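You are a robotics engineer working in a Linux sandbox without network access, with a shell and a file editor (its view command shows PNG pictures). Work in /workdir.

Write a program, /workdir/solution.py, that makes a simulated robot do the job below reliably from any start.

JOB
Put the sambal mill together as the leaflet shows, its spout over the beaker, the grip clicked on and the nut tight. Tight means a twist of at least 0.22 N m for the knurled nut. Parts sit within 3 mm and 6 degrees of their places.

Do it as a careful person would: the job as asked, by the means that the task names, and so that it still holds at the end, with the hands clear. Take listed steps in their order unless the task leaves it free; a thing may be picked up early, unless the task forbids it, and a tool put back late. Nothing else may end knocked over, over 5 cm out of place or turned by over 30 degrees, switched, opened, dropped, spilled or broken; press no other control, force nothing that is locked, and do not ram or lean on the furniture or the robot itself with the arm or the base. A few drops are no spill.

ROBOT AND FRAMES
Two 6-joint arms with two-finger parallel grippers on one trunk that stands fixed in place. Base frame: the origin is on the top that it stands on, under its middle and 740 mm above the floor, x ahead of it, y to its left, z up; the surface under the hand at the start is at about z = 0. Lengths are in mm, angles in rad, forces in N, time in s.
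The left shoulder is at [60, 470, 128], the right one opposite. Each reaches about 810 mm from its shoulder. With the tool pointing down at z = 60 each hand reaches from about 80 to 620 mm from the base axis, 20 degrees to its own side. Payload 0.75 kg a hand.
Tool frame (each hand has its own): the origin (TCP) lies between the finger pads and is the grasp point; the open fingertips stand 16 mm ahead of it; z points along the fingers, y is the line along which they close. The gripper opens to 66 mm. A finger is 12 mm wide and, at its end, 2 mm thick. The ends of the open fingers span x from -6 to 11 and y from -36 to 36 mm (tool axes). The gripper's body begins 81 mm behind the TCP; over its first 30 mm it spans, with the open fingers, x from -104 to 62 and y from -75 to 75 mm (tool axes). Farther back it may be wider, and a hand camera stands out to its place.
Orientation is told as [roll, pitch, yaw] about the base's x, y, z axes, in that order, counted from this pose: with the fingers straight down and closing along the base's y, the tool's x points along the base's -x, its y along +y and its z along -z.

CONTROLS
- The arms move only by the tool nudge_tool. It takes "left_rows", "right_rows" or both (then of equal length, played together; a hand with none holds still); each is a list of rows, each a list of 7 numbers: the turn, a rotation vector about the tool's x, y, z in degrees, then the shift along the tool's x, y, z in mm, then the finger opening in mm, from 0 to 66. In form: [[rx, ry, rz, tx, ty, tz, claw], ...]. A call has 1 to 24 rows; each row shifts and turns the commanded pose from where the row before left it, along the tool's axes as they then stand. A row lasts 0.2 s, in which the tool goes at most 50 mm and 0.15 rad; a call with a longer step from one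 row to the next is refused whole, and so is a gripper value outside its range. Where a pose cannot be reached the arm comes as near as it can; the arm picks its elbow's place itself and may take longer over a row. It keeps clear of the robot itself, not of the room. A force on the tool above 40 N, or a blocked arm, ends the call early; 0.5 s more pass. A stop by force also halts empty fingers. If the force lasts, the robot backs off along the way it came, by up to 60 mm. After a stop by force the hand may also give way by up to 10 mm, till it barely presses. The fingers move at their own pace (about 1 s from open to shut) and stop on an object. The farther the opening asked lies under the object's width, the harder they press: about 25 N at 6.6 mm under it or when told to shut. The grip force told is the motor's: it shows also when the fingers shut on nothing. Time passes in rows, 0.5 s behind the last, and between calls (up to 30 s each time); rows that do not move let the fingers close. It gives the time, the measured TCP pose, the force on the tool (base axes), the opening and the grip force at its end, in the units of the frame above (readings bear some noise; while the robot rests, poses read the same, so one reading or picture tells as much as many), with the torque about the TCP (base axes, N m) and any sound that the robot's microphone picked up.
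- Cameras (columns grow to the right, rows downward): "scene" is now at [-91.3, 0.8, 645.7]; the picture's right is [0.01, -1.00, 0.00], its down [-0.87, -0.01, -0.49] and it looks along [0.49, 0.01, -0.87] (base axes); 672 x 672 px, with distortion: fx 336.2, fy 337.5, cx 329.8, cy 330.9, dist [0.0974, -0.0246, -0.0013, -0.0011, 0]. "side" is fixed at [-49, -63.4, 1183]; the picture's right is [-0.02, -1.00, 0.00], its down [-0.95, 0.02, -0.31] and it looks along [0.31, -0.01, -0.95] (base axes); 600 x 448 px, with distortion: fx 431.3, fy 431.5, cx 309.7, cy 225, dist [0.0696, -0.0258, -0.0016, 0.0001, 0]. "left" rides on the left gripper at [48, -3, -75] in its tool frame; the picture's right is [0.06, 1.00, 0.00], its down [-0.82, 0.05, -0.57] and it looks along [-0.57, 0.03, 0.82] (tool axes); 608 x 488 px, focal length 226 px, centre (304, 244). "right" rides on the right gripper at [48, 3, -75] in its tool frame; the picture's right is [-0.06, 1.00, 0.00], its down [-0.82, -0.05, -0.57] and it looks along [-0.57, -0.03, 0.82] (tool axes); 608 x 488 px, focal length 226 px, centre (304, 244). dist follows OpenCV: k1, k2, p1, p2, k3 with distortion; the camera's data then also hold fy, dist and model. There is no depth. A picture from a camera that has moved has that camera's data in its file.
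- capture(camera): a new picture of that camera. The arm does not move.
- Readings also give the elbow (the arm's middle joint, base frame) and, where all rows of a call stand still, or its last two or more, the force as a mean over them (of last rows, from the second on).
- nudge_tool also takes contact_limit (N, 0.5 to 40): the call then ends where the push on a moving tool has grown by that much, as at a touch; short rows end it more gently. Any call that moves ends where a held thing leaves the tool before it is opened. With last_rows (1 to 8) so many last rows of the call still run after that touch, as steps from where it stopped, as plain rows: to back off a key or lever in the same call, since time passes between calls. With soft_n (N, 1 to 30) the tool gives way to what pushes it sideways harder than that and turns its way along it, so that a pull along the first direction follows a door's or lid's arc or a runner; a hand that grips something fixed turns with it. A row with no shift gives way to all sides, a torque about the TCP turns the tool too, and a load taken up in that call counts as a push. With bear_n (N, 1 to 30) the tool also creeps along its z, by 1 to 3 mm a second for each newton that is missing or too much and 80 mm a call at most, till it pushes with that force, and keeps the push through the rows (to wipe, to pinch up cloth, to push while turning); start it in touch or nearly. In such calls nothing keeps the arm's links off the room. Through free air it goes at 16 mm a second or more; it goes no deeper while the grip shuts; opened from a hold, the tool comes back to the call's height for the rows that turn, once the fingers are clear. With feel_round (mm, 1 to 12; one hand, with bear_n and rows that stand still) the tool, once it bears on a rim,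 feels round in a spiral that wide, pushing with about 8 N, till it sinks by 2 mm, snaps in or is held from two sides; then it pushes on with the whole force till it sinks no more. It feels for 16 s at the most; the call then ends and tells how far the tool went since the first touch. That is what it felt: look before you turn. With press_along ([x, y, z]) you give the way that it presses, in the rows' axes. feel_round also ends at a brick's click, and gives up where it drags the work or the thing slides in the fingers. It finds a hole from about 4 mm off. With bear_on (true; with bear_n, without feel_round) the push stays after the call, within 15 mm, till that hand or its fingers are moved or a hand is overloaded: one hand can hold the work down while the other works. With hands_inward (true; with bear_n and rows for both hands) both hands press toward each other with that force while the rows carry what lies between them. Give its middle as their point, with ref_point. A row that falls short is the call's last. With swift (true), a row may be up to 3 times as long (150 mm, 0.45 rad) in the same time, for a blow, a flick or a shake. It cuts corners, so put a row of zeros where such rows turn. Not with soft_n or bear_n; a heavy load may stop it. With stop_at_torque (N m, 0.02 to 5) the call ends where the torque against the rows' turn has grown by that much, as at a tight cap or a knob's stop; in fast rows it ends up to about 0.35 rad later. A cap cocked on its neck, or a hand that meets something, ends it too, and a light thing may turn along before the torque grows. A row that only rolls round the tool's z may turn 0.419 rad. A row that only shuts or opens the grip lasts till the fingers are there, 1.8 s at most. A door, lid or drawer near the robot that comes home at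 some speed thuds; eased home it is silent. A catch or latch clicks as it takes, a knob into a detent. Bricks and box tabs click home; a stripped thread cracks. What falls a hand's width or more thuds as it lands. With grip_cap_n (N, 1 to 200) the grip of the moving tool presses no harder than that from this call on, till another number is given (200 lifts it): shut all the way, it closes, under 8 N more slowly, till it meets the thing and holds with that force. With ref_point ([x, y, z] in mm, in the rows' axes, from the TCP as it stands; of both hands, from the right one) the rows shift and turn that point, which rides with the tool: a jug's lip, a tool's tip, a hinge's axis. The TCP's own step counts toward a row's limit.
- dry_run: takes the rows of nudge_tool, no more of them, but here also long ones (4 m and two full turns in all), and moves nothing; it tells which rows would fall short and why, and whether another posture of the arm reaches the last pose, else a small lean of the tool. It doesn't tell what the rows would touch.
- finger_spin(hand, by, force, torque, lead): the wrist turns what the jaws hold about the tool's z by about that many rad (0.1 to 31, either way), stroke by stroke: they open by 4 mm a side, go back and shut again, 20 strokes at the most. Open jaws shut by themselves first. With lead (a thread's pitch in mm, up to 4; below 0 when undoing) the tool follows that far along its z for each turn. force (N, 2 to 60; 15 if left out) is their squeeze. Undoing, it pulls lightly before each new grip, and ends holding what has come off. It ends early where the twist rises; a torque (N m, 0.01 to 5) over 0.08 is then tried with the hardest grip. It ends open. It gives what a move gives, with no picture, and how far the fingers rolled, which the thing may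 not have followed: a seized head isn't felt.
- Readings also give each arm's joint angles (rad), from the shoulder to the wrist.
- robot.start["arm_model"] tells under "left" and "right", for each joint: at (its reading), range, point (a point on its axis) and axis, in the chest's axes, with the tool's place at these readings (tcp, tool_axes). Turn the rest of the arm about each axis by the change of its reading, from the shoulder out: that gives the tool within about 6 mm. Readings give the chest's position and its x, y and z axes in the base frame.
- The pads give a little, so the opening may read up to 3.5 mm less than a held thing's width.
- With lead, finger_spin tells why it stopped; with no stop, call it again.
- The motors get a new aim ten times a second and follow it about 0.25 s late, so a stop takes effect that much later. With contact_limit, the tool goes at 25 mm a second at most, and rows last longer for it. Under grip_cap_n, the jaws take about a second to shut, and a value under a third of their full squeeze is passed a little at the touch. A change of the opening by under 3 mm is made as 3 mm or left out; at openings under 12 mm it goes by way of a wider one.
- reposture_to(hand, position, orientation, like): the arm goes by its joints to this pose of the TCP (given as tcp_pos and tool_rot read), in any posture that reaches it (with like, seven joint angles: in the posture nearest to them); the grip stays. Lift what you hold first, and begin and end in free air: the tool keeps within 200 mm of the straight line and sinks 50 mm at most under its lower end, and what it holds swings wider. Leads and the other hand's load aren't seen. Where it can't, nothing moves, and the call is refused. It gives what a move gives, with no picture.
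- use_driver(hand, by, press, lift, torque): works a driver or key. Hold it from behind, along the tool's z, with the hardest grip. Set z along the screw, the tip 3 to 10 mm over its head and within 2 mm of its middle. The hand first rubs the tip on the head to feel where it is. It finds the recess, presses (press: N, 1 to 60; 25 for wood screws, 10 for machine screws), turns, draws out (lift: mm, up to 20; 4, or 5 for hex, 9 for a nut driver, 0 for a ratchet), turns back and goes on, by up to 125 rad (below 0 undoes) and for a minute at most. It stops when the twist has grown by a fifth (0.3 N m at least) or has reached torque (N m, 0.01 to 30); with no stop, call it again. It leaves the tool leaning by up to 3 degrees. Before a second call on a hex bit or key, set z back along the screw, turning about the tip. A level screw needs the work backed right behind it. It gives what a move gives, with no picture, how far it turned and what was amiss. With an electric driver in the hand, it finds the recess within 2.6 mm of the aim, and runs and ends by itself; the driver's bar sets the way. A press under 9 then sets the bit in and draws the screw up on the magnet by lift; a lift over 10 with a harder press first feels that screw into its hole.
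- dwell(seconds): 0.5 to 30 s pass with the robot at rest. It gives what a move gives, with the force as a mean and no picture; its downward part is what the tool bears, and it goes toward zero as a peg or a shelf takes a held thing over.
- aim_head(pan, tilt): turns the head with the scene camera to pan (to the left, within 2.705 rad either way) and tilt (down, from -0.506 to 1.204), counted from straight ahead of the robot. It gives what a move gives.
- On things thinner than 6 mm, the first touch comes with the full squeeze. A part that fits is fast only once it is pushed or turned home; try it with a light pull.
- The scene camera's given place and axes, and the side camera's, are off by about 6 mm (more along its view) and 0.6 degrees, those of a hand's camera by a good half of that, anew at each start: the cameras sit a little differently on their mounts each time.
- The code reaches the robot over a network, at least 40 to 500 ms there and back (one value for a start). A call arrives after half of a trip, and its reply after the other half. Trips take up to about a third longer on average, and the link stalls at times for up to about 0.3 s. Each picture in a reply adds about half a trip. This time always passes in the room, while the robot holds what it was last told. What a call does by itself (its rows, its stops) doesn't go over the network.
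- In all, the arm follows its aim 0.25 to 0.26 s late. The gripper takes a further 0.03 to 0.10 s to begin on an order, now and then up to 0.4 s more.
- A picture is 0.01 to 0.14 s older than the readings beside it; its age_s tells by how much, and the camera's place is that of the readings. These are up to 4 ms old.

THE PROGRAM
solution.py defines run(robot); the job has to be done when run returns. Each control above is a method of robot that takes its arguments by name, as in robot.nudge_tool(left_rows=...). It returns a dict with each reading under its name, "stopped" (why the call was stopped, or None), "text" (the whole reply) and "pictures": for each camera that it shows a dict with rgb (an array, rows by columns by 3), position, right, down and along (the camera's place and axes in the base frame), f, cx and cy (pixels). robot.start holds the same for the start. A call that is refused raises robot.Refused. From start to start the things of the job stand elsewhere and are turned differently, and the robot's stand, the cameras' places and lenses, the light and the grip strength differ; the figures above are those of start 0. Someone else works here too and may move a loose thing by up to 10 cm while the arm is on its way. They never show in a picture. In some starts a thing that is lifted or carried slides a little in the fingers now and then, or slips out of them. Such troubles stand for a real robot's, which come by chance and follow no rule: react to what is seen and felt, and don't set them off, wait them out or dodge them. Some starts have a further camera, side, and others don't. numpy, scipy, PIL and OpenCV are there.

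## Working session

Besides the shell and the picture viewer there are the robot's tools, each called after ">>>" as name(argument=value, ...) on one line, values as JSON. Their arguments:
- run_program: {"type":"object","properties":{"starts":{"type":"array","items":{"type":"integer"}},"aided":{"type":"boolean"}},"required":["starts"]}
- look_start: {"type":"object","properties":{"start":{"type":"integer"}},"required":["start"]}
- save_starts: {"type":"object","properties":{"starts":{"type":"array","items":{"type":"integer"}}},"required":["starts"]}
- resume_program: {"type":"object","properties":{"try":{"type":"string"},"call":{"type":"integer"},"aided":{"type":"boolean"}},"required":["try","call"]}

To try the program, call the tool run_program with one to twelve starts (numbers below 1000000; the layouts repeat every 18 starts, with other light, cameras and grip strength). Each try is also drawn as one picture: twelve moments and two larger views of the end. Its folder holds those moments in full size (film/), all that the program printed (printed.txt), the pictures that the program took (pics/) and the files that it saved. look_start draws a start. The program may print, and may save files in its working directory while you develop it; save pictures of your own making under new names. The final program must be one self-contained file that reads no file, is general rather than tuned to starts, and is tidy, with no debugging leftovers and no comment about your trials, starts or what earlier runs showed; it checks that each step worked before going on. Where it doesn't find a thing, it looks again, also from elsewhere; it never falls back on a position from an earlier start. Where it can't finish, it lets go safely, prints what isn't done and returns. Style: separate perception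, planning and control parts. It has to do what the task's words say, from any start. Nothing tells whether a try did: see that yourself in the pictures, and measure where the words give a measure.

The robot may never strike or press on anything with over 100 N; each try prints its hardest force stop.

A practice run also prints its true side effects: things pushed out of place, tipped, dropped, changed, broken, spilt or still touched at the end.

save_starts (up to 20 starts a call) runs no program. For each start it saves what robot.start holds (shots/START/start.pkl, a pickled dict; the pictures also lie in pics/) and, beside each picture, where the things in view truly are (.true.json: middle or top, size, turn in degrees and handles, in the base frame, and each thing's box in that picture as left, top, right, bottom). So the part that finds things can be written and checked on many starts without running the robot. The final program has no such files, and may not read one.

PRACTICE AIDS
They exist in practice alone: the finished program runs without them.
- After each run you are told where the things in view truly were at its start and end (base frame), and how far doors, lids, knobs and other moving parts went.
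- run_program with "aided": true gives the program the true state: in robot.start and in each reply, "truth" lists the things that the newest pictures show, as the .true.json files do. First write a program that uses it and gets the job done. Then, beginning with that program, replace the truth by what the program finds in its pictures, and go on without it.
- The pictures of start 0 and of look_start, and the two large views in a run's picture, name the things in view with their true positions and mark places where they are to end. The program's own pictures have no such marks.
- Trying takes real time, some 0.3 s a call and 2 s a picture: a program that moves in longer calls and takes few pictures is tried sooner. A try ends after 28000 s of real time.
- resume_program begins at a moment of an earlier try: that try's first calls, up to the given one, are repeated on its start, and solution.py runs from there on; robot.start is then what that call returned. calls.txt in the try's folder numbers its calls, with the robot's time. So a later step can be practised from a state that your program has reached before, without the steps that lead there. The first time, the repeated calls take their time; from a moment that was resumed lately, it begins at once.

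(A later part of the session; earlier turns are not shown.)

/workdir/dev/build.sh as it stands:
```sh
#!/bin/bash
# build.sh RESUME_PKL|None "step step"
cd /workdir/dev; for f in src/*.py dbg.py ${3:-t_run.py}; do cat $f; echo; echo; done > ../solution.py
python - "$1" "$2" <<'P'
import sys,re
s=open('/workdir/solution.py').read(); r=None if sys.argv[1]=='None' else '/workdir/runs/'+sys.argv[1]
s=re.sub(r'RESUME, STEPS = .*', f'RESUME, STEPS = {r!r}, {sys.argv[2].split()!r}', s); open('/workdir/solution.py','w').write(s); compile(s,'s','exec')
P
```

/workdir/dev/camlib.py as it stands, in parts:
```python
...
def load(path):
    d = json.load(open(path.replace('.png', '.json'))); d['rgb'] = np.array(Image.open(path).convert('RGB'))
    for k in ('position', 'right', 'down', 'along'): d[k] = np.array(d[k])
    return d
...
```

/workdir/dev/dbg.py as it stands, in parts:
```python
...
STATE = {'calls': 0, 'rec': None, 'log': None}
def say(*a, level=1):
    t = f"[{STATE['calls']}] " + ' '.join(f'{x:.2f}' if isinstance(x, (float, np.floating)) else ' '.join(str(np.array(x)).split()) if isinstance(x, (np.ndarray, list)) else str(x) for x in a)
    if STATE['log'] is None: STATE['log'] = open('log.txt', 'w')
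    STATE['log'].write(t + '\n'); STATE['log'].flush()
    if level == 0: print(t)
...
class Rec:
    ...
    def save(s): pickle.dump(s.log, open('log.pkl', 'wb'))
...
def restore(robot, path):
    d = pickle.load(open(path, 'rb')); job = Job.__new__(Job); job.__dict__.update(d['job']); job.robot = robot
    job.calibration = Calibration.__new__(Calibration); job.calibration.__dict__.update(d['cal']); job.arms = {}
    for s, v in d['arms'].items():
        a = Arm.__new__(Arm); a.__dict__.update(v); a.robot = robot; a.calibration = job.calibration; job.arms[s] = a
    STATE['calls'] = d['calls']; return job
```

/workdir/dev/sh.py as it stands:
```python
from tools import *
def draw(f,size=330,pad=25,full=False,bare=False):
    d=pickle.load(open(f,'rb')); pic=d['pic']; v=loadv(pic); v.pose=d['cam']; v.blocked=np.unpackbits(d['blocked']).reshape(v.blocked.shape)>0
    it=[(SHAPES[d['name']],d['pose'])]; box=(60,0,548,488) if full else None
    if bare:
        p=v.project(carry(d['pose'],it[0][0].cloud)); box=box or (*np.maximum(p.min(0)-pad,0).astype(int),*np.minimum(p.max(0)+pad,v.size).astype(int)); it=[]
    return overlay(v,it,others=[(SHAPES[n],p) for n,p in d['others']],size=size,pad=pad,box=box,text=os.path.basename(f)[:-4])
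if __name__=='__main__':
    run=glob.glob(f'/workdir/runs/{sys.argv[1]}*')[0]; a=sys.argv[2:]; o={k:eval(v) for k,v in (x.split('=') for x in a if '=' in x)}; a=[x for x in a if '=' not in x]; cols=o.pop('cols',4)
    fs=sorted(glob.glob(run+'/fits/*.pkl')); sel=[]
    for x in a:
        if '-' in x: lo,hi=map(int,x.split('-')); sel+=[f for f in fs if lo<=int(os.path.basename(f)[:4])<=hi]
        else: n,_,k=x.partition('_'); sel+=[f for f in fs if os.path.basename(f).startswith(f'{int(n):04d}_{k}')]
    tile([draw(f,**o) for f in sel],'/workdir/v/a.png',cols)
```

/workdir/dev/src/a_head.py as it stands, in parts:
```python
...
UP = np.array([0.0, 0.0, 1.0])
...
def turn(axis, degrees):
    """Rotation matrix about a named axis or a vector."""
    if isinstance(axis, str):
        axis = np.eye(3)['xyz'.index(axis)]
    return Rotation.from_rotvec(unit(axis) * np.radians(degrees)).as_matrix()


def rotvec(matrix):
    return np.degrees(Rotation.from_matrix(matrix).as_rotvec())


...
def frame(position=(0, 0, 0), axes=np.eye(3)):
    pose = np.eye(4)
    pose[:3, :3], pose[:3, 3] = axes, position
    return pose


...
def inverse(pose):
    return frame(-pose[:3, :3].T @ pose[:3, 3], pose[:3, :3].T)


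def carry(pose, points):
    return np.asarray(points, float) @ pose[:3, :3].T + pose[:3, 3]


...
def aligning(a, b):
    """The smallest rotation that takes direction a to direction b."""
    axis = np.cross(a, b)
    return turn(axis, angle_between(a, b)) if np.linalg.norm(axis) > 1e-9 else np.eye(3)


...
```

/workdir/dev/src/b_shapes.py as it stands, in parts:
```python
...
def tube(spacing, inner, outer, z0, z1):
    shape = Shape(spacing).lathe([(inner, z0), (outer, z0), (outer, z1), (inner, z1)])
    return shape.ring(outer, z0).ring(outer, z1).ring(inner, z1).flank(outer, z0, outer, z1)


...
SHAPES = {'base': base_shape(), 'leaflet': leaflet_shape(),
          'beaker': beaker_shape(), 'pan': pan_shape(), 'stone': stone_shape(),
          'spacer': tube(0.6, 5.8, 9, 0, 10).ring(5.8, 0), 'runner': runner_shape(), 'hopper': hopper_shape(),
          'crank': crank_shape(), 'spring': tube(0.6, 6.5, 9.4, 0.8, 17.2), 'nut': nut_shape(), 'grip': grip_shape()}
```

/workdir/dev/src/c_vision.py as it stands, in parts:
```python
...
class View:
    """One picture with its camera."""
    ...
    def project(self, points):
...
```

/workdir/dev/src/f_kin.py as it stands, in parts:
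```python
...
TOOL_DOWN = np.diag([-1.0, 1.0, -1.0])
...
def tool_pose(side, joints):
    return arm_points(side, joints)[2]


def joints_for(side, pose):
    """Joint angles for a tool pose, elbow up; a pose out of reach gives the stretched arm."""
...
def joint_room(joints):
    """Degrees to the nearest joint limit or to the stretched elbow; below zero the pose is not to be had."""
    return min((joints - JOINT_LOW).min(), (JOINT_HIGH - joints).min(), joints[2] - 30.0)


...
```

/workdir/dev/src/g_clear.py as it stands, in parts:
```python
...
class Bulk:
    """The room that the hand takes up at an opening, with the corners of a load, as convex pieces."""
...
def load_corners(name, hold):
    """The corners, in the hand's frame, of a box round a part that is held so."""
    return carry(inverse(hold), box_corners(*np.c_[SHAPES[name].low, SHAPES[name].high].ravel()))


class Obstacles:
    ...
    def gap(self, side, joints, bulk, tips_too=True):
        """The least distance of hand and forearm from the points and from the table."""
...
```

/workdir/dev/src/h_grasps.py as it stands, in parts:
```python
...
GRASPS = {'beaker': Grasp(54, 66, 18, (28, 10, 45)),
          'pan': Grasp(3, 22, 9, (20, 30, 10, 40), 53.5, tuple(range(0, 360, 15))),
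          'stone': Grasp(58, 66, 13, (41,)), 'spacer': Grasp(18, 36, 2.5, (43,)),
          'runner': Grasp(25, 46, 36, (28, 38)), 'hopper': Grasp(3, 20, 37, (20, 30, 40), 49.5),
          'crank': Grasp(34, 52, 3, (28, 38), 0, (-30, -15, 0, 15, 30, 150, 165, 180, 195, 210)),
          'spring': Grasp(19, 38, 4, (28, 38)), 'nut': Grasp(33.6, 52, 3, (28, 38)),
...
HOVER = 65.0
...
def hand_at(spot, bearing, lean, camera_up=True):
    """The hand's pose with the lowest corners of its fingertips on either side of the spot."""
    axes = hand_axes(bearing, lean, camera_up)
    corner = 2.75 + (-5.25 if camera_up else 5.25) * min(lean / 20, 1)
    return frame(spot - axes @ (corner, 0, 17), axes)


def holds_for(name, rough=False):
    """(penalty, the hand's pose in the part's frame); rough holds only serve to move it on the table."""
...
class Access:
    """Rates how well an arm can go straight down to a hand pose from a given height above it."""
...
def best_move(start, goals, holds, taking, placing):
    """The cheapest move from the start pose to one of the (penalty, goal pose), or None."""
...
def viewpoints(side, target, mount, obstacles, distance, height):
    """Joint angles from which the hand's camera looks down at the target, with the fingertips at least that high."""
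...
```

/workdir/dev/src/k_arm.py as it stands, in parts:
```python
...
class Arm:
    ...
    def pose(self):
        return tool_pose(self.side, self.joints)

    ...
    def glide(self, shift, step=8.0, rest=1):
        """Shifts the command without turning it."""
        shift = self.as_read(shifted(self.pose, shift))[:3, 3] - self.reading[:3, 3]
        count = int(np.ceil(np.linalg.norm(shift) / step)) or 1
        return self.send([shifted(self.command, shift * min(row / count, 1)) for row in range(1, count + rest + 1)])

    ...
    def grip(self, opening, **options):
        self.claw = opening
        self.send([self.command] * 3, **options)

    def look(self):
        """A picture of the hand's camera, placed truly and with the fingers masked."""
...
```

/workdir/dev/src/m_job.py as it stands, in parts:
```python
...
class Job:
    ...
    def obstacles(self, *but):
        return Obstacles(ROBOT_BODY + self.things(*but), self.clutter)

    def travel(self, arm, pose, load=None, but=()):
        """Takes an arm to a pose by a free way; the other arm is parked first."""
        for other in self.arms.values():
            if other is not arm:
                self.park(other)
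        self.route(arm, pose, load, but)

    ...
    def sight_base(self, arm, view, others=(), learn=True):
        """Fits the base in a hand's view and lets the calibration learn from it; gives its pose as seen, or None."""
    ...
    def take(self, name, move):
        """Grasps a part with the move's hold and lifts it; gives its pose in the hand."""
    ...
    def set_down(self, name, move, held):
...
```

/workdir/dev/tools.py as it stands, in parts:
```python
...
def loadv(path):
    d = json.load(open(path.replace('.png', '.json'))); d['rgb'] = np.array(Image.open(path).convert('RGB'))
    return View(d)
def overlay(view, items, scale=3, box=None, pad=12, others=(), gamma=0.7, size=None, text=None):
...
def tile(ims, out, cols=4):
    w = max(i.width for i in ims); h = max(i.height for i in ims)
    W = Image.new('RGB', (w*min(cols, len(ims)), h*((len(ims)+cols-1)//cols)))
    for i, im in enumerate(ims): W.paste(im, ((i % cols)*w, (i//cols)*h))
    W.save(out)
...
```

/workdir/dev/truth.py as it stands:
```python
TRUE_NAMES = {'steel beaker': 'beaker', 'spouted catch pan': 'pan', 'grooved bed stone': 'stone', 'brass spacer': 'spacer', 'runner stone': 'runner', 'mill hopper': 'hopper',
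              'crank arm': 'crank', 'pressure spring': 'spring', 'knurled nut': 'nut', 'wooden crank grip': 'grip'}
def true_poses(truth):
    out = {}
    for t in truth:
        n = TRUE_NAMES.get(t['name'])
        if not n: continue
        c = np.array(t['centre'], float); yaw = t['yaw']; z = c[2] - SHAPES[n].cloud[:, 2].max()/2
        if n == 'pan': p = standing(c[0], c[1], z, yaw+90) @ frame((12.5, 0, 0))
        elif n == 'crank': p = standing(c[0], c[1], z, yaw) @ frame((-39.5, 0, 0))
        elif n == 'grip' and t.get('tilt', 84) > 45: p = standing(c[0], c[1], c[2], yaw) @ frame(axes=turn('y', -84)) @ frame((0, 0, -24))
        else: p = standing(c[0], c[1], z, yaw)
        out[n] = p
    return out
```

```bash
cd /workdir/dev; cut -c1-170 ../runs/016_start0/log.txt | awk '/plan spacer/,/CHECKPOINT spacer/' | tail -42; python sh.py 016 172-216 size=300 cols=5
```

```text
[172] plan spacer left 1.71 True [-11.2 10.84 135.04 -38.06 66.89 -30.44] [-43.01 21.31 94. -48.94 52.39 -91.99]
[174] part spacer 0.94 194.71 [ 4.4 1.75 -1. 0. 0. 0. ] [0.22 0.17 1.55]
[177] part spacer 0.95 249.42 [ 0. -0.37 -1.5 0. 0. 0. ] [0.23 0.16 0.98]
[178]   lower [ -3.08 0.9 -16.4 ] 12.00 [ 1.7 -0.3 3.6]
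[179]   lower [-1.16 0.87 -3.92] 12.00 [1.9 1.2 3. ]
[180]   lower [ 0.34 0.49 -0.6 ] 3.92 [ 1.5 -0.4 6.1]
[180] at [ 0.34 0.49 -0.6 ] [ 0.31 0.82 -0.08]
[181] width 17.00 24.90
[183] held spacer 0.95 244.84 [-0.32 0.03 0.12 -1.03 -1.05 0.02] [0.2 0.15 0.64 0.84 0.81 1.5 ]
[188] held spacer 0.93 245.99 [ 0.13 0.05 -0.24 -0.26 0.01 -0. ] [0.12 0.14 0.49 0.68 0.58 0.7 ]
[188] base left 0.51 189.32 [ 1. 1.66 -1. -0.22 0.55 -0.35]
[188] tilt [ 0.07 0.67 -0.31]
[191]   lower [-0.34 -0.95 -3.91] 7.00 [ 9. -7.5 3.1]
[192]   lower [ 0.11 -1. 0.75] 3.91 [ 8.6 -8.2 2.7]
[200] settled 0.70
[202]   lower [ -1.81 0.91 -144.19] 5.00 [ 2.9 -2. 3.3]
[203]   lower [ -1.9 0.67 -138.92] 5.00 [ 2.8 -2.8 3.9]
[204]   lower [ -1.91 0.84 -135.06] 5.00 [ 2. -2.6 3.6]
[205]   lower [ -2.27 2.57 -135.02] 5.00 [ 5.2 -4.2 9.3]
[205] left 129.02 [ 5.2 -4.2 9.3]
[207]   lower [ -2.41 2.89 -135.12] 5.00 [ 4.2 -2.5 11.3]
[207] left 129.12 [ 4.2 -2.5 11.3]
[209]   lower [ -2.26 2.52 -134.97] 5.00 [ 1.6 -1.1 12.6]
[209] left 128.97 [ 1.6 -1.1 12.6]
[211]   lower [ -2.43 3.36 -135.08] 5.00 [ 1.2 1. 13.7]
[211] left 129.08 [ 1.2 1. 13.7]
[214] TEXT None | left hand out of reach, approached as far as the arm can: row 1 (row 1: the arm can't take that pose from this posture; short by 0.0 mm and 0.052 rad) /
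[216] base left 0.70 488.45 [ 0.26 0.69 0.43 0.4 -0.23 -0.46]
[216] placed spacer 0.71 [ 0.07 0.15 -0.98 -0.09 0.02 -0.01] [0.39 0.47 3.42 0.97 0.98 5. ]
[216] CHECKPOINT spacer 216
```

View /workdir/v/a.png

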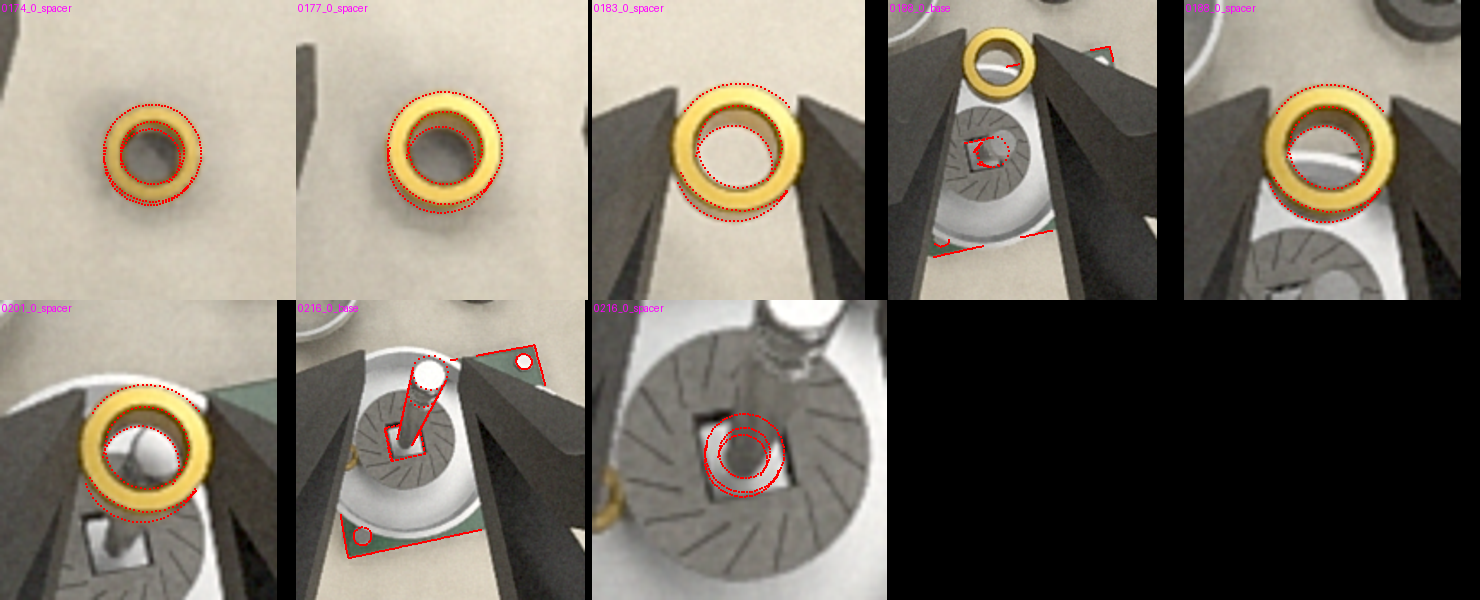

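```bash
cd /workdir/dev; cut -c1-150 ../runs/016_start0/log.txt | awk '/plan runner/,0' | grep -v -e ' part ' -e ' at ' -e Traceback -e '^ '| awk '{ if ($2=="lower" && $NF+0<5.5 && ++n%4) next; print }' ; python sh.py 016 217-381 size=250 cols=6
```

```text
[216] plan runner left 0.48 True [-77.02 40.8 66.18 17.85 49.41 140.97] [-63.34 17.2 86.79 19.08 53.82 137.51]
[229] width 24.60 25.00
[231] held runner 0.75 695.75 [ 0.63 -1.37 0.32 -1.56 -1.06 0.85] [0.11 0.1 0.19 0.09 0.1 0.95]
[235] held runner 0.63 690.34 [-0.03 -0.11 -0.35 -0.06 0.1 0.15] [0.11 0.12 0.19 0.11 0.1 0.62]
[235] base left 0.44 230.47 [-0.63 1.16 -0.58 0.08 0.01 0.11]
[235] tilt [ 0.1 -0.28 0.31]
[238]   lower [-1.5 1.22 -3.88] 3.86 [ 1.6 -3.8 1.8]
[245] settled 0.22
[249]   lower [ -1.08 1.81 -110.12] 5.00 [ 4.2 -6.3 3.2]
[250]   lower [ -1.42 1.69 -107.95] 5.00 [ 4.3 -8.4 6.9]
[250] left 101.95 [ 4.3 -8.4 6.9]
[252]   lower [ -1. 1.1 -105.27] 5.00 [ 3.1 -5.3 7.6]
[252] left 99.27 [ 3.1 -5.3 7.6]
[254]   lower [ -0.75 0.83 -100.38] 5.00 [ 2.5 -3.6 7.9]
[254] left 94.38 [ 2.5 -3.6 7.9]
[257]   lower [ 0.62 0.19 -85.77] 5.00 [ 2.3 -5.8 6.1]
[260]   lower [ 0.74 0.44 -73.11] 5.00 [ 1.2 -3.5 4.1]
[264]   lower [ 0.42 0.74 -53.54] 5.00 [ 0.7 -2.1 2.8]
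[268]   lower [ 0.03 1.03 -37.55] 5.00 [-1.1 1.7 3. ]
[269]   lower [ -0.23 1.25 -37.29] 5.00 [-1. 0.4 11.4]
[269] left 31.29 [-1. 0.4 11.4]
[274] base left 0.72 298.77 [-0.82 0.64 -0.15 0.26 -0.38 -0.07]
[274] placed runner 0.69 [ 0.06 1.11 -1.8 0.13 0.43 9.81] [0.23 0.22 0.91 0.25 0.25 2.86]
[274] CHECKPOINT runner 274
[274] plan hopper right 1.35 True [ 60.08 19.42 109.06 -51.08 52.44 -72.06] [ 68.43 19.39 84.93 -38.34 55.39 -110.78]
[288] width 2.90 25.10
[290] held hopper 0.86 1076.15 [-0.77 0.23 -1.2 0.15 -0.92 0.02] [0.19 0.14 0.23 0.23 0.21 1.14]
[293] held hopper 0.83 1070.83 [-0.02 -0.39 0.27 -0.26 -0.31 0. ] [0.12 0.2 0.22 0.21 0.21 0.54]
[293] base right 0.95 143.52 [-4.56 -4.53 0.12 -0.54 0.52 -0.15]
[293] tilt [ 0.62 -0.08 0.28]
[296]   lower [-0.48 -1.72 -9.22] 7.00 [2.7 4.2 3.6]
[297] settled 1.41
[301]   lower [ 0.03 0.62 -40.18] 14.00 [ 6.8 12.8 1.8]
[305]   lower [-0.32 -0.03 -0.93] 10.58 [0.5 1.2 2.8]
[306] left 0.00 [1. 2.3 1.9]
[307] held hopper 0.84 1071.64 [ 0.37 0.31 -0.29 0.36 -0.34 0. ] [0.13 0.18 0.21 0.2 0.22 0.54]
[307] base right 0.65 290.13 [-8.55 -3.17 -1.04 -0.27 -0.3 -0.02]
[307] tilt [-0.7 0.87 0.53]
[315] settled 0.36
[319]   lower [-1.59 -0.85 -8.87] 5.00 [1.6 6.4 5.8]
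[320]   lower [-2.12 -1.2 -8.9 ] 5.00 [0.6 5.6 7.5]
[320] left 2.90 [0.6 5.6 7.5]
[322]   lower [-3.05 -1.91 -9. ] 5.00 [-0.6 3.1 10.9]
[322] left 3.00 [-0.6 3.1 10.9]
[324]   lower [-3.73 -2.14 -9.01] 5.00 [-1.7 2. 12.5]
[324] left 3.01 [-1.7 2. 12.5]
[326]   lower [-6.31 -2.6 -8.38] 5.00 [-1.6 -0.1 14.6]
[326] left 2.38 [-1.6 -0.1 14.6]
[329] TEXT stopped in row 4 (right hand): the held thing left the tool; the commanded pose is now the measured one | right joints allow a turn about t
[330] base right 0.59 595.23 [-8.64 -3.06 -3.47 -0.03 0.66 0.08]
[330] placed hopper 0.42 [ 1.84 -1.82 -1.51 2.17 -0.44 -0.57] [0.31 0.39 0.4 0.54 0.48 4.92]
[330] CHECKPOINT hopper 330
[330] plan crank right 0.96 True [ 16.57 7.63 130.06 43.2 39.71 78.25] [ 55.53 26.39 65.76 15.2 63.96 146.07]
[336]   lower [ -3.3 -2.33 -19.03] 12.00 [1.3 0. 4.8]
[340] width 33.30 25.20
[342] held crank 0.75 751.92 [-0.29 1.28 0.81 -2.53 1.88 -0.27] [0.11 0.1 0.25 0.42 0.45 0.08]
[347] held crank 0.71 748.40 [-0. -0.1 -0.38 -0.9 0.24 -0.07] [0.1 0.09 0.27 0.39 0.38 0.08]
[347] base right 0.79 248.61 [-4.06 -0.9 -4.22 0.26 -0.98 0.12]
[347] tilt [ 1.37 -1.26 0.04]
[351]   lower [-0.89 -1.15 1.08] 7.00 [5.9 9.3 1.2]
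[359] settled 0.86
[364]   lower [ -1.14 -2.5 -51.81] 5.00 [3.6 5.8 7.6]
[364] left 45.81 [3.6 5.8 7.6]
[366]   lower [ -1.06 -1.55 -35.16] 5.00 [6.6 8.4 2. ]
[369]   lower [ -1.38 -1.65 -30.6 ] 5.00 [3.7 5.9 6.7]
[369] left 24.60 [3.7 5.9 6.7]
[371]   lower [ -1.17 -1.84 -27.66] 5.00 [3.5 3.5 7.5]
[371] left 21.66 [3.5 3.5 7.5]
[373]   lower [ -1.29 -1.94 -27.65] 5.00 [2.2 3.5 9.6]
[373] left 21.65 [2.2 3.5 9.6]
[378] base right 0.84 229.07 [-2.24 -4.08 2.4 -0.07 -1.12 -0.73]
[378] placed crank 0.61 [-0.4 2.87 7.64 2.07 0.45 3.9 ] [0.17 0.17 0.74 0.68 0.6 0.15]
[378] CHECKPOINT crank 378
[378] plan spring left 1.05 True [ -29.49 37.84 78.06 -27.24 47.05 -118.73] [ -50.32 16.35 77.89 -19.03 64.53 -136.16]
<run_path>.Trouble: the spring is not where it was
```

View /workdir/v/a.png

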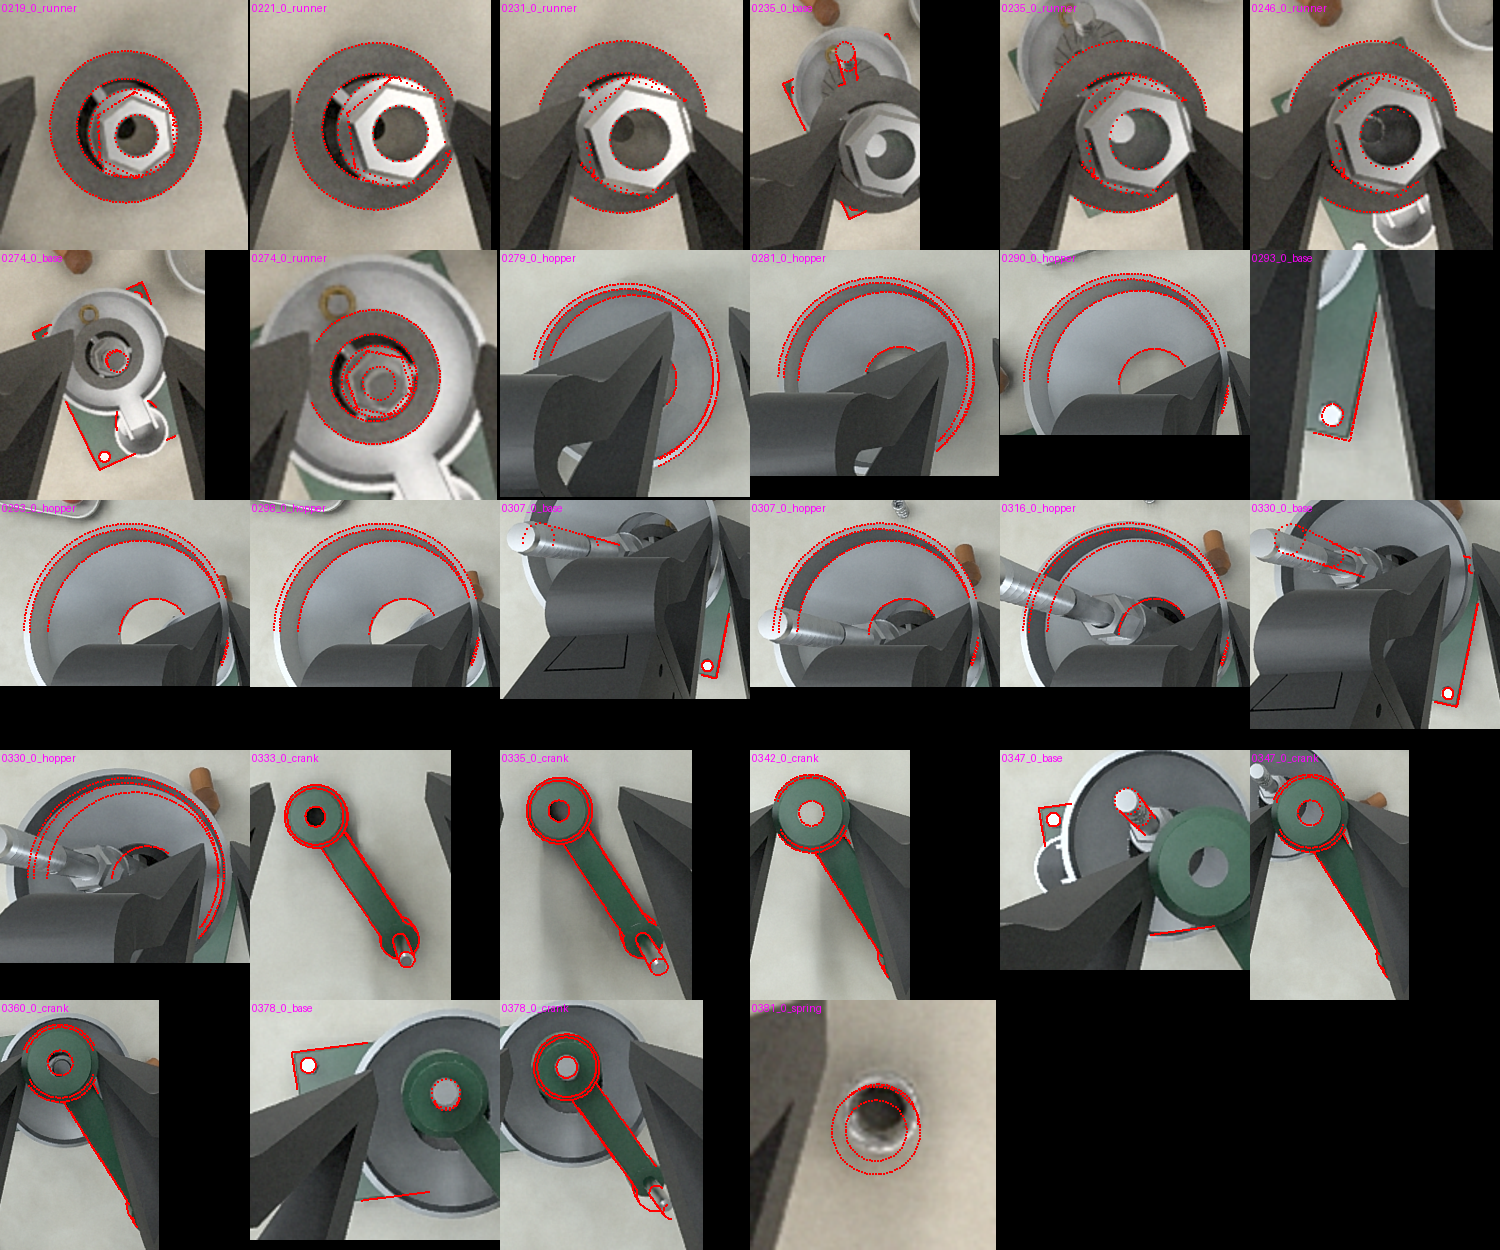

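```bash
cd /workdir/dev; sed -n '1,2p' ../runs/016_start0/calls.txt; grep -n '^20[0-3] ' ../runs/016_start0/calls.txt; cat > t_feel.py <<'EOF'
def run(robot):
    def rd(r): return frame(r['left_tcp_pos'],Rotation.from_euler('xyz',r['left_tool_rot']).as_matrix()@TOOL_DOWN)
    def short(r): print(r['time_s'], r['stopped'], rd(r)[:3,3], rotvec(rd(r)[:3,:3]@P[:3,:3].T), r['left_contact_force'], r['left_gripper_width'], ' / '.join(l for l in r['text'].split('\n') if not l.startswith(('left_', 'right_', 'chest', 'head', 'time','left joints')))[:400])
    r=robot.dwell(seconds=0.5); P=rd(r); short(r)
    d=[float(x) for x in P[:3,:3].T@-UP]
    r=robot.nudge_tool(left_rows=[[0]*7]*3, bear_n=4, feel_round=5, press_along=d); short(r)
    robot.capture(camera='left')
    r=robot.nudge_tool(left_rows=[[0]*7]*3); short(r)
    r=robot.dwell(seconds=10); short(r)
    for k in range(3):
        r=robot.nudge_tool(left_rows=[[0]*7]*12, bear_n=3, press_along=d); short(r)
    robot.capture(camera='left')
EOF
./build.sh None "" t_feel.py
```

```text
1 3.3 s nudge_tool
2 6.1 s nudge_tool
200:200 350.0 s nudge_tool
201:201 350.1 s capture
202:202 351.5 s nudge_tool
203:203 352.8 s nudge_tool
```

>>> resume_program(try="016_start0", call=203)

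```text
start 0: the program ran to its end; ended at 393 s after 9 calls; force stops 0; side effects: mill bush is still touched; picture: runs/017_start0/film.png
truly, at the start (base frame, mm): steel beaker middle [452.0, 362.0, 23.0], turned 81.0 degrees; spouted catch pan middle [360.0, 222.0, 14.0], turned 98.0 degrees; grooved bed stone middle [136.0, 192.0, 11.0], turned 44.0 degrees; brass spacer middle [237.0, 312.0, 5.0], turned 137.0 degrees; runner stone middle [242.0, -116.0, 40.0], turned -6.0 degrees; mill hopper middle [394.0, -116.0, 23.0], turned 91.0 degrees; crank arm middle [367.0, -318.0, 18.0], turned -66.0 degrees; pressure spring middle [522.0, 126.0, 9.0], turned -74.0 degrees; knurled nut middle [182.0, -227.0, 8.0], turned -113.0 degrees; wooden crank grip middle [456.0, 21.0, 14.0], turned 23.0 degrees; leaflet middle [625.0, -262.0, 133.0], turned -91.0 degrees
truly, at the end (base frame, mm): steel beaker middle [249.0, 31.0, 33.0], turned 37.0 degrees; spouted catch pan middle [328.0, 30.0, 84.0], turned -90.0 degrees; grooved bed stone middle [341.0, 30.0, 85.0], turned 90.0 degrees; brass spacer middle [348.0, 40.0, 219.0], turned 169.0 degrees; runner stone middle [242.0, -116.0, 40.0], turned -6.0 degrees; mill hopper middle [394.0, -116.0, 23.0], turned 91.0 degrees; crank arm middle [367.0, -318.0, 18.0], turned -66.0 degrees; pressure spring middle [522.0, 126.0, 9.0], turned -74.0 degrees; knurled nut middle [182.0, -227.0, 8.0], turned -113.0 degrees; wooden crank grip middle [456.0, 21.0, 14.0], turned 23.0 degrees; tomato middle [586.0, 335.0, 25.0], turned -10.0 degrees; leaflet middle [625.0, -262.0, 133.0], turned -91.0 degrees
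353.9 None [348.6  38.8 233.5] [0. 0. 0.] [1.9, -2.5, 2.2] 17.0 
371.6 None [347.3  46.9 225.5] [-1.82 -0.18  0.37] [-1.6, 4.4, 8.3] 17.0 the left tool went since the first touch: [-1.7, 9.2, -4.2]
373.1 None [347.5  46.8 225.5] [-1.82 -0.18  0.37] [-3.8, 5.3, 8.1] 17.0 
383.8 None [348.6  46.6 225.5] [-1.9  -0.28  0.6 ] [-1.7, 3.3, 7.9] 17.0 
386.9 None [348.8  46.6 225.5] [-1.9  -0.28  0.6 ] [-2.7, 4.4, 5.6] 17.0 
389.9 None [349.   46.7 225.4] [-1.9  -0.28  0.6 ] [-1.7, 2.7, 8.4] 17.0 
393.0 None [349.   46.9 225.5] [-1.9  -0.28  0.6 ] [-0.8, 2.6, 7.7] 17.0
```

```bash
cd /workdir/dev; python - <<'EOF'
import json
for t in json.load(open('../shots/0/pics/000_scene.true.json')): print({k:v for k,v in t.items() if k not in('centre','box','yaw')})
EOF
cat > t_data.py <<'EOF'
def run(robot):
    robot = Rec(robot); job = restore(robot, '/workdir/runs/014_start0/ck_bearings.pkl'); data = []; rng = np.random.default_rng(1)
    SHAPES['spring'] = tube(0.6, 5.7, 8.2, 0.8, 17.2); GRASPS['spring'] = GRASPS['spring']._replace(width=16.5)
    def rec(arm, tag):
        v = arm.look(); cam = v.pose.copy(); b = job.sight_base(arm, v, learn=False)
        data.append(dict(side=arm.side, tag=tag, read=joints_for(arm.side, arm.reading), aim=joints_for(arm.side, arm.command), mount=arm.mount, told=arm.told_mount, cam=cam, base=b, pic=STATE['pic'], width=arm.width, hand=arm.pose))
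        pickle.dump(data, open('data.pkl', 'wb'))
    try:
        for arm in list(job.arms.values())[::-1]:
            B = job.calibration.base; ch = []
            for d, h in ((300, 265), (230, 255), (380, 330)): ch += viewpoints(arm.side, carry(B, (-20, 0, 60)), arm.mount, job.obstacles(), d, h)
            ch = sorted([ch[i] for i in rng.choice(len(ch), 14, replace=False)], key=lambda q: q[5])
            for q in ch: job.travel(arm, tool_pose(arm.side, q)); rec(arm, 'wide')
            c = [hand_at(carry(B, (0, 0, 245)), b, 30) for b in range(0, 360, 15)]; P = max(c, key=lambda p: min(joint_room(joints_for(arm.side, p)), 25))
            job.travel(arm, P); rec(arm, 'near')
            for sh in ((20, 0, 0), (-20, 0, 0), (-20, 0, 0), (20, 0, 0), (0, 20, 0), (0, -20, 0), (0, -20, 0), (0, 20, 0), (0, 0, 20), (0, 0, -20)):
                arm.glide(np.array(sh, float)); rec(arm, 'near')
        for name in ('crank', 'nut', 'hopper', 'runner', 'spring'):
          try:
            goals = job.goals(name); rest = job.poses[name]
            t = Access(job.obstacles(name), GRASPS[name].opening, HOVER, 5.0)
            move = best_move(rest, [(0, rest)], holds_for(name), t, t); arm = job.arms[move.side]
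            held = job.take(name, move); head = View(robot.start['pictures']['scene']) if 0 else None
            eye, along = np.array([-91.3, 0.8, 645.7]), np.array([0.489, 0.005, -0.872])
            for tilt in (8, 40, 88):
                best = []
                for a in range(0, 360, 30):
                    for b in range(0, 360, 15):
                        R = turn(along, a) @ aligning(UP, along) @ turn('x', tilt) @ turn('z', b)
                        P = frame(eye + along*(125 if name in ('hopper', 'runner') else 105), R) @ inverse(held); q = joints_for(arm.side, P)
                        if joint_room(q) > 3 and P[:3, 2] @ along < 0.1 and abs(P[:3, 1] @ along) < .4: best.append((np.abs(q - arm.joints).max(), P, q))
                best = [x for x in sorted(best, key=lambda x: x[0]) if job.obstacles(name).gap(arm.side, x[2], Bulk(40, load_corners(name, inverse(held)))) > 25][:1]
                if best:
                    job.travel(arm, best[0][1], load_corners(name, inverse(held)), (name,)); robot.capture(camera='scene'); say('SHOW', name, tilt, STATE['pic'][-14:], level=0)
                    pickle.dump(arm.pose @ held, open(f'show_{name}_{tilt}.pkl', 'wb'))
            job.set_down(name, move._replace(goal=job.poses[name]), held)
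          except Trouble as e: say(name, e, level=0); arm.grip(60); arm.glide(UP*40)
    except Exception:
        say(traceback.format_exc(), level=0)
    robot.save()
EOF
./build.sh None "" t_data.py
```

```text
Traceback (most recent call last):
  File "<stdin>", line 2, in <module>
AttributeError: 'str' object has no attribute 'items'
```

>>> resume_program(try="014_start0", call=19, aided=true)

```text
start 0: the program ran to its end; ended at 527 s after 262 calls; force stops 0; side effects: none; picture: runs/018_start0/film.png
truly, at the start (base frame, mm): steel beaker middle [452.0, 362.0, 23.0], turned 81.0 degrees; spouted catch pan middle [360.0, 222.0, 14.0], turned 98.0 degrees; grooved bed stone middle [136.0, 192.0, 11.0], turned 44.0 degrees; brass spacer middle [237.0, 312.0, 5.0], turned 137.0 degrees; runner stone middle [242.0, -116.0, 40.0], turned -6.0 degrees; mill hopper middle [394.0, -116.0, 23.0], turned 91.0 degrees; crank arm middle [367.0, -318.0, 18.0], turned -66.0 degrees; pressure spring middle [522.0, 126.0, 9.0], turned -74.0 degrees; knurled nut middle [182.0, -227.0, 8.0], turned -113.0 degrees; wooden crank grip middle [456.0, 21.0, 14.0], turned 23.0 degrees; leaflet middle [625.0, -262.0, 133.0], turned -91.0 degrees
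truly, at the end (base frame, mm): steel beaker middle [452.0, 362.0, 23.0], turned 81.0 degrees; spouted catch pan middle [360.0, 222.0, 14.0], turned 98.0 degrees; grooved bed stone middle [136.0, 192.0, 11.0], turned 44.0 degrees; brass spacer middle [237.0, 312.0, 5.0], turned 137.0 degrees; runner stone middle [243.0, -116.0, 40.0], turned -7.0 degrees; mill hopper middle [397.0, -116.0, 23.0], turned 92.0 degrees; crank arm middle [370.0, -318.0, 18.0], turned -61.0 degrees; pressure spring middle [522.0, 125.0, 9.0], turned -73.0 degrees; knurled nut middle [182.0, -227.0, 8.0], turned -115.0 degrees; wooden crank grip middle [456.0, 21.0, 14.0], turned 23.0 degrees; tomato middle [586.0, 335.0, 25.0], turned -10.0 degrees; enamel plate middle [611.0, 390.0, 8.0], turned -90.0 degrees; tomato middle [636.0, 390.0, 25.0], turned -50.0 degrees; tomato middle [591.0, 450.0, 24.0], turned -90.0 degrees; leaflet middle [625.0, -262.0, 133.0], turned -91.0 degrees
[138] SHOW crank 8 /166_scene.png
[140] SHOW crank 40 /168_scene.png
[143] SHOW crank 88 /171_scene.png
[171] SHOW nut 8 /202_scene.png
[173] SHOW nut 40 /204_scene.png
[175] SHOW nut 88 /206_scene.png
[204] SHOW hopper 8 /238_scene.png
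[206] SHOW hopper 40 /240_scene.png
[208] SHOW hopper 88 /242_scene.png
[234] SHOW runner 8 /270_scene.png
[236] SHOW runner 40 /272_scene.png
[238] SHOW runner 88 /274_scene.png
[267] SHOW spring 8 /305_scene.png
[269] SHOW spring 40 /307_scene.png
[271] SHOW spring 88 /309_scene.png
```

```bash
cd /workdir/dev; python - <<'EOF'
from tools import *
d=json.load(open('../shots/0/pics/000_scene.true.json'))
for t in d['things']: print({k:v for k,v in t.items() if k not in('centre','box','yaw')})
R='../runs/018_start0/'; ims=[]
N={'crank':(166,168,171),'nut':(202,204,206),'hopper':(238,240,242),'runner':(270,272,274),'spring':(305,307,309)}
for k,t in enumerate((8,40,88)):
  for n,ids in N.items():
    v=loadv(R+f'pics/{ids[k]}_scene.png'); P=pickle.load(open(R+f'show_{n}_{t}.pkl','rb')); c=v.project(carry(P,(0,0,8 if n!='runner' or t==8 else 30))).astype(int); h={'hopper':170,'runner':140,'spring':60}.get(n,95)
    ims.append(overlay(v,[],box=(c[0]-h,c[1]-h,c[0]+h,c[1]+h),size=310,gamma=0.6))
tile(ims,'../v/a.png',5)
EOF
```

```text
{'name': 'steel beaker', 'size': [56.0, 56.0, 45.0], 'tilt': 0, 'foot_top_z': [0.0, 45.0]}
{'name': 'spouted catch pan', 'size': [110.0, 135.0, 28.0], 'tilt': 0, 'foot_top_z': [0.0, 28.0]}
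{'name': 'grooved bed stone', 'size': [58.0, 58.0, 22.0], 'tilt': 0, 'foot_top_z': [0.0, 22.0]}
{'name': 'brass spacer', 'size': [18.0, 18.0, 10.0], 'tilt': 0, 'foot_top_z': [0.0, 10.0]}
{'name': 'runner stone', 'size': [58.0, 58.0, 80.0], 'tilt': 0, 'foot_top_z': [0.0, 80.0]}
{'name': 'mill hopper', 'size': [102.0, 102.0, 46.0], 'tilt': 0, 'foot_top_z': [0.0, 46.0]}
{'name': 'crank arm', 'size': [113.0, 34.0, 35.0], 'tilt': 0, 'foot_top_z': [0.0, 35.0]}
{'name': 'pressure spring', 'size': [19.0, 19.0, 18.0], 'tilt': 0, 'foot_top_z': [0.0, 18.0]}
{'name': 'knurled nut', 'size': [34.0, 34.0, 15.0], 'tilt': 0, 'foot_top_z': [0.0, 15.0]}
{'name': 'wooden crank grip', 'size': [30.0, 30.0, 48.0], 'tilt': 84, 'foot_top_z': [-3.0, 32.0]}
{'name': 'leaflet', 'size': [420.0, 193.0, 265.0], 'tilt': 0, 'foot_top_z': [0.0, 265.0]}
```

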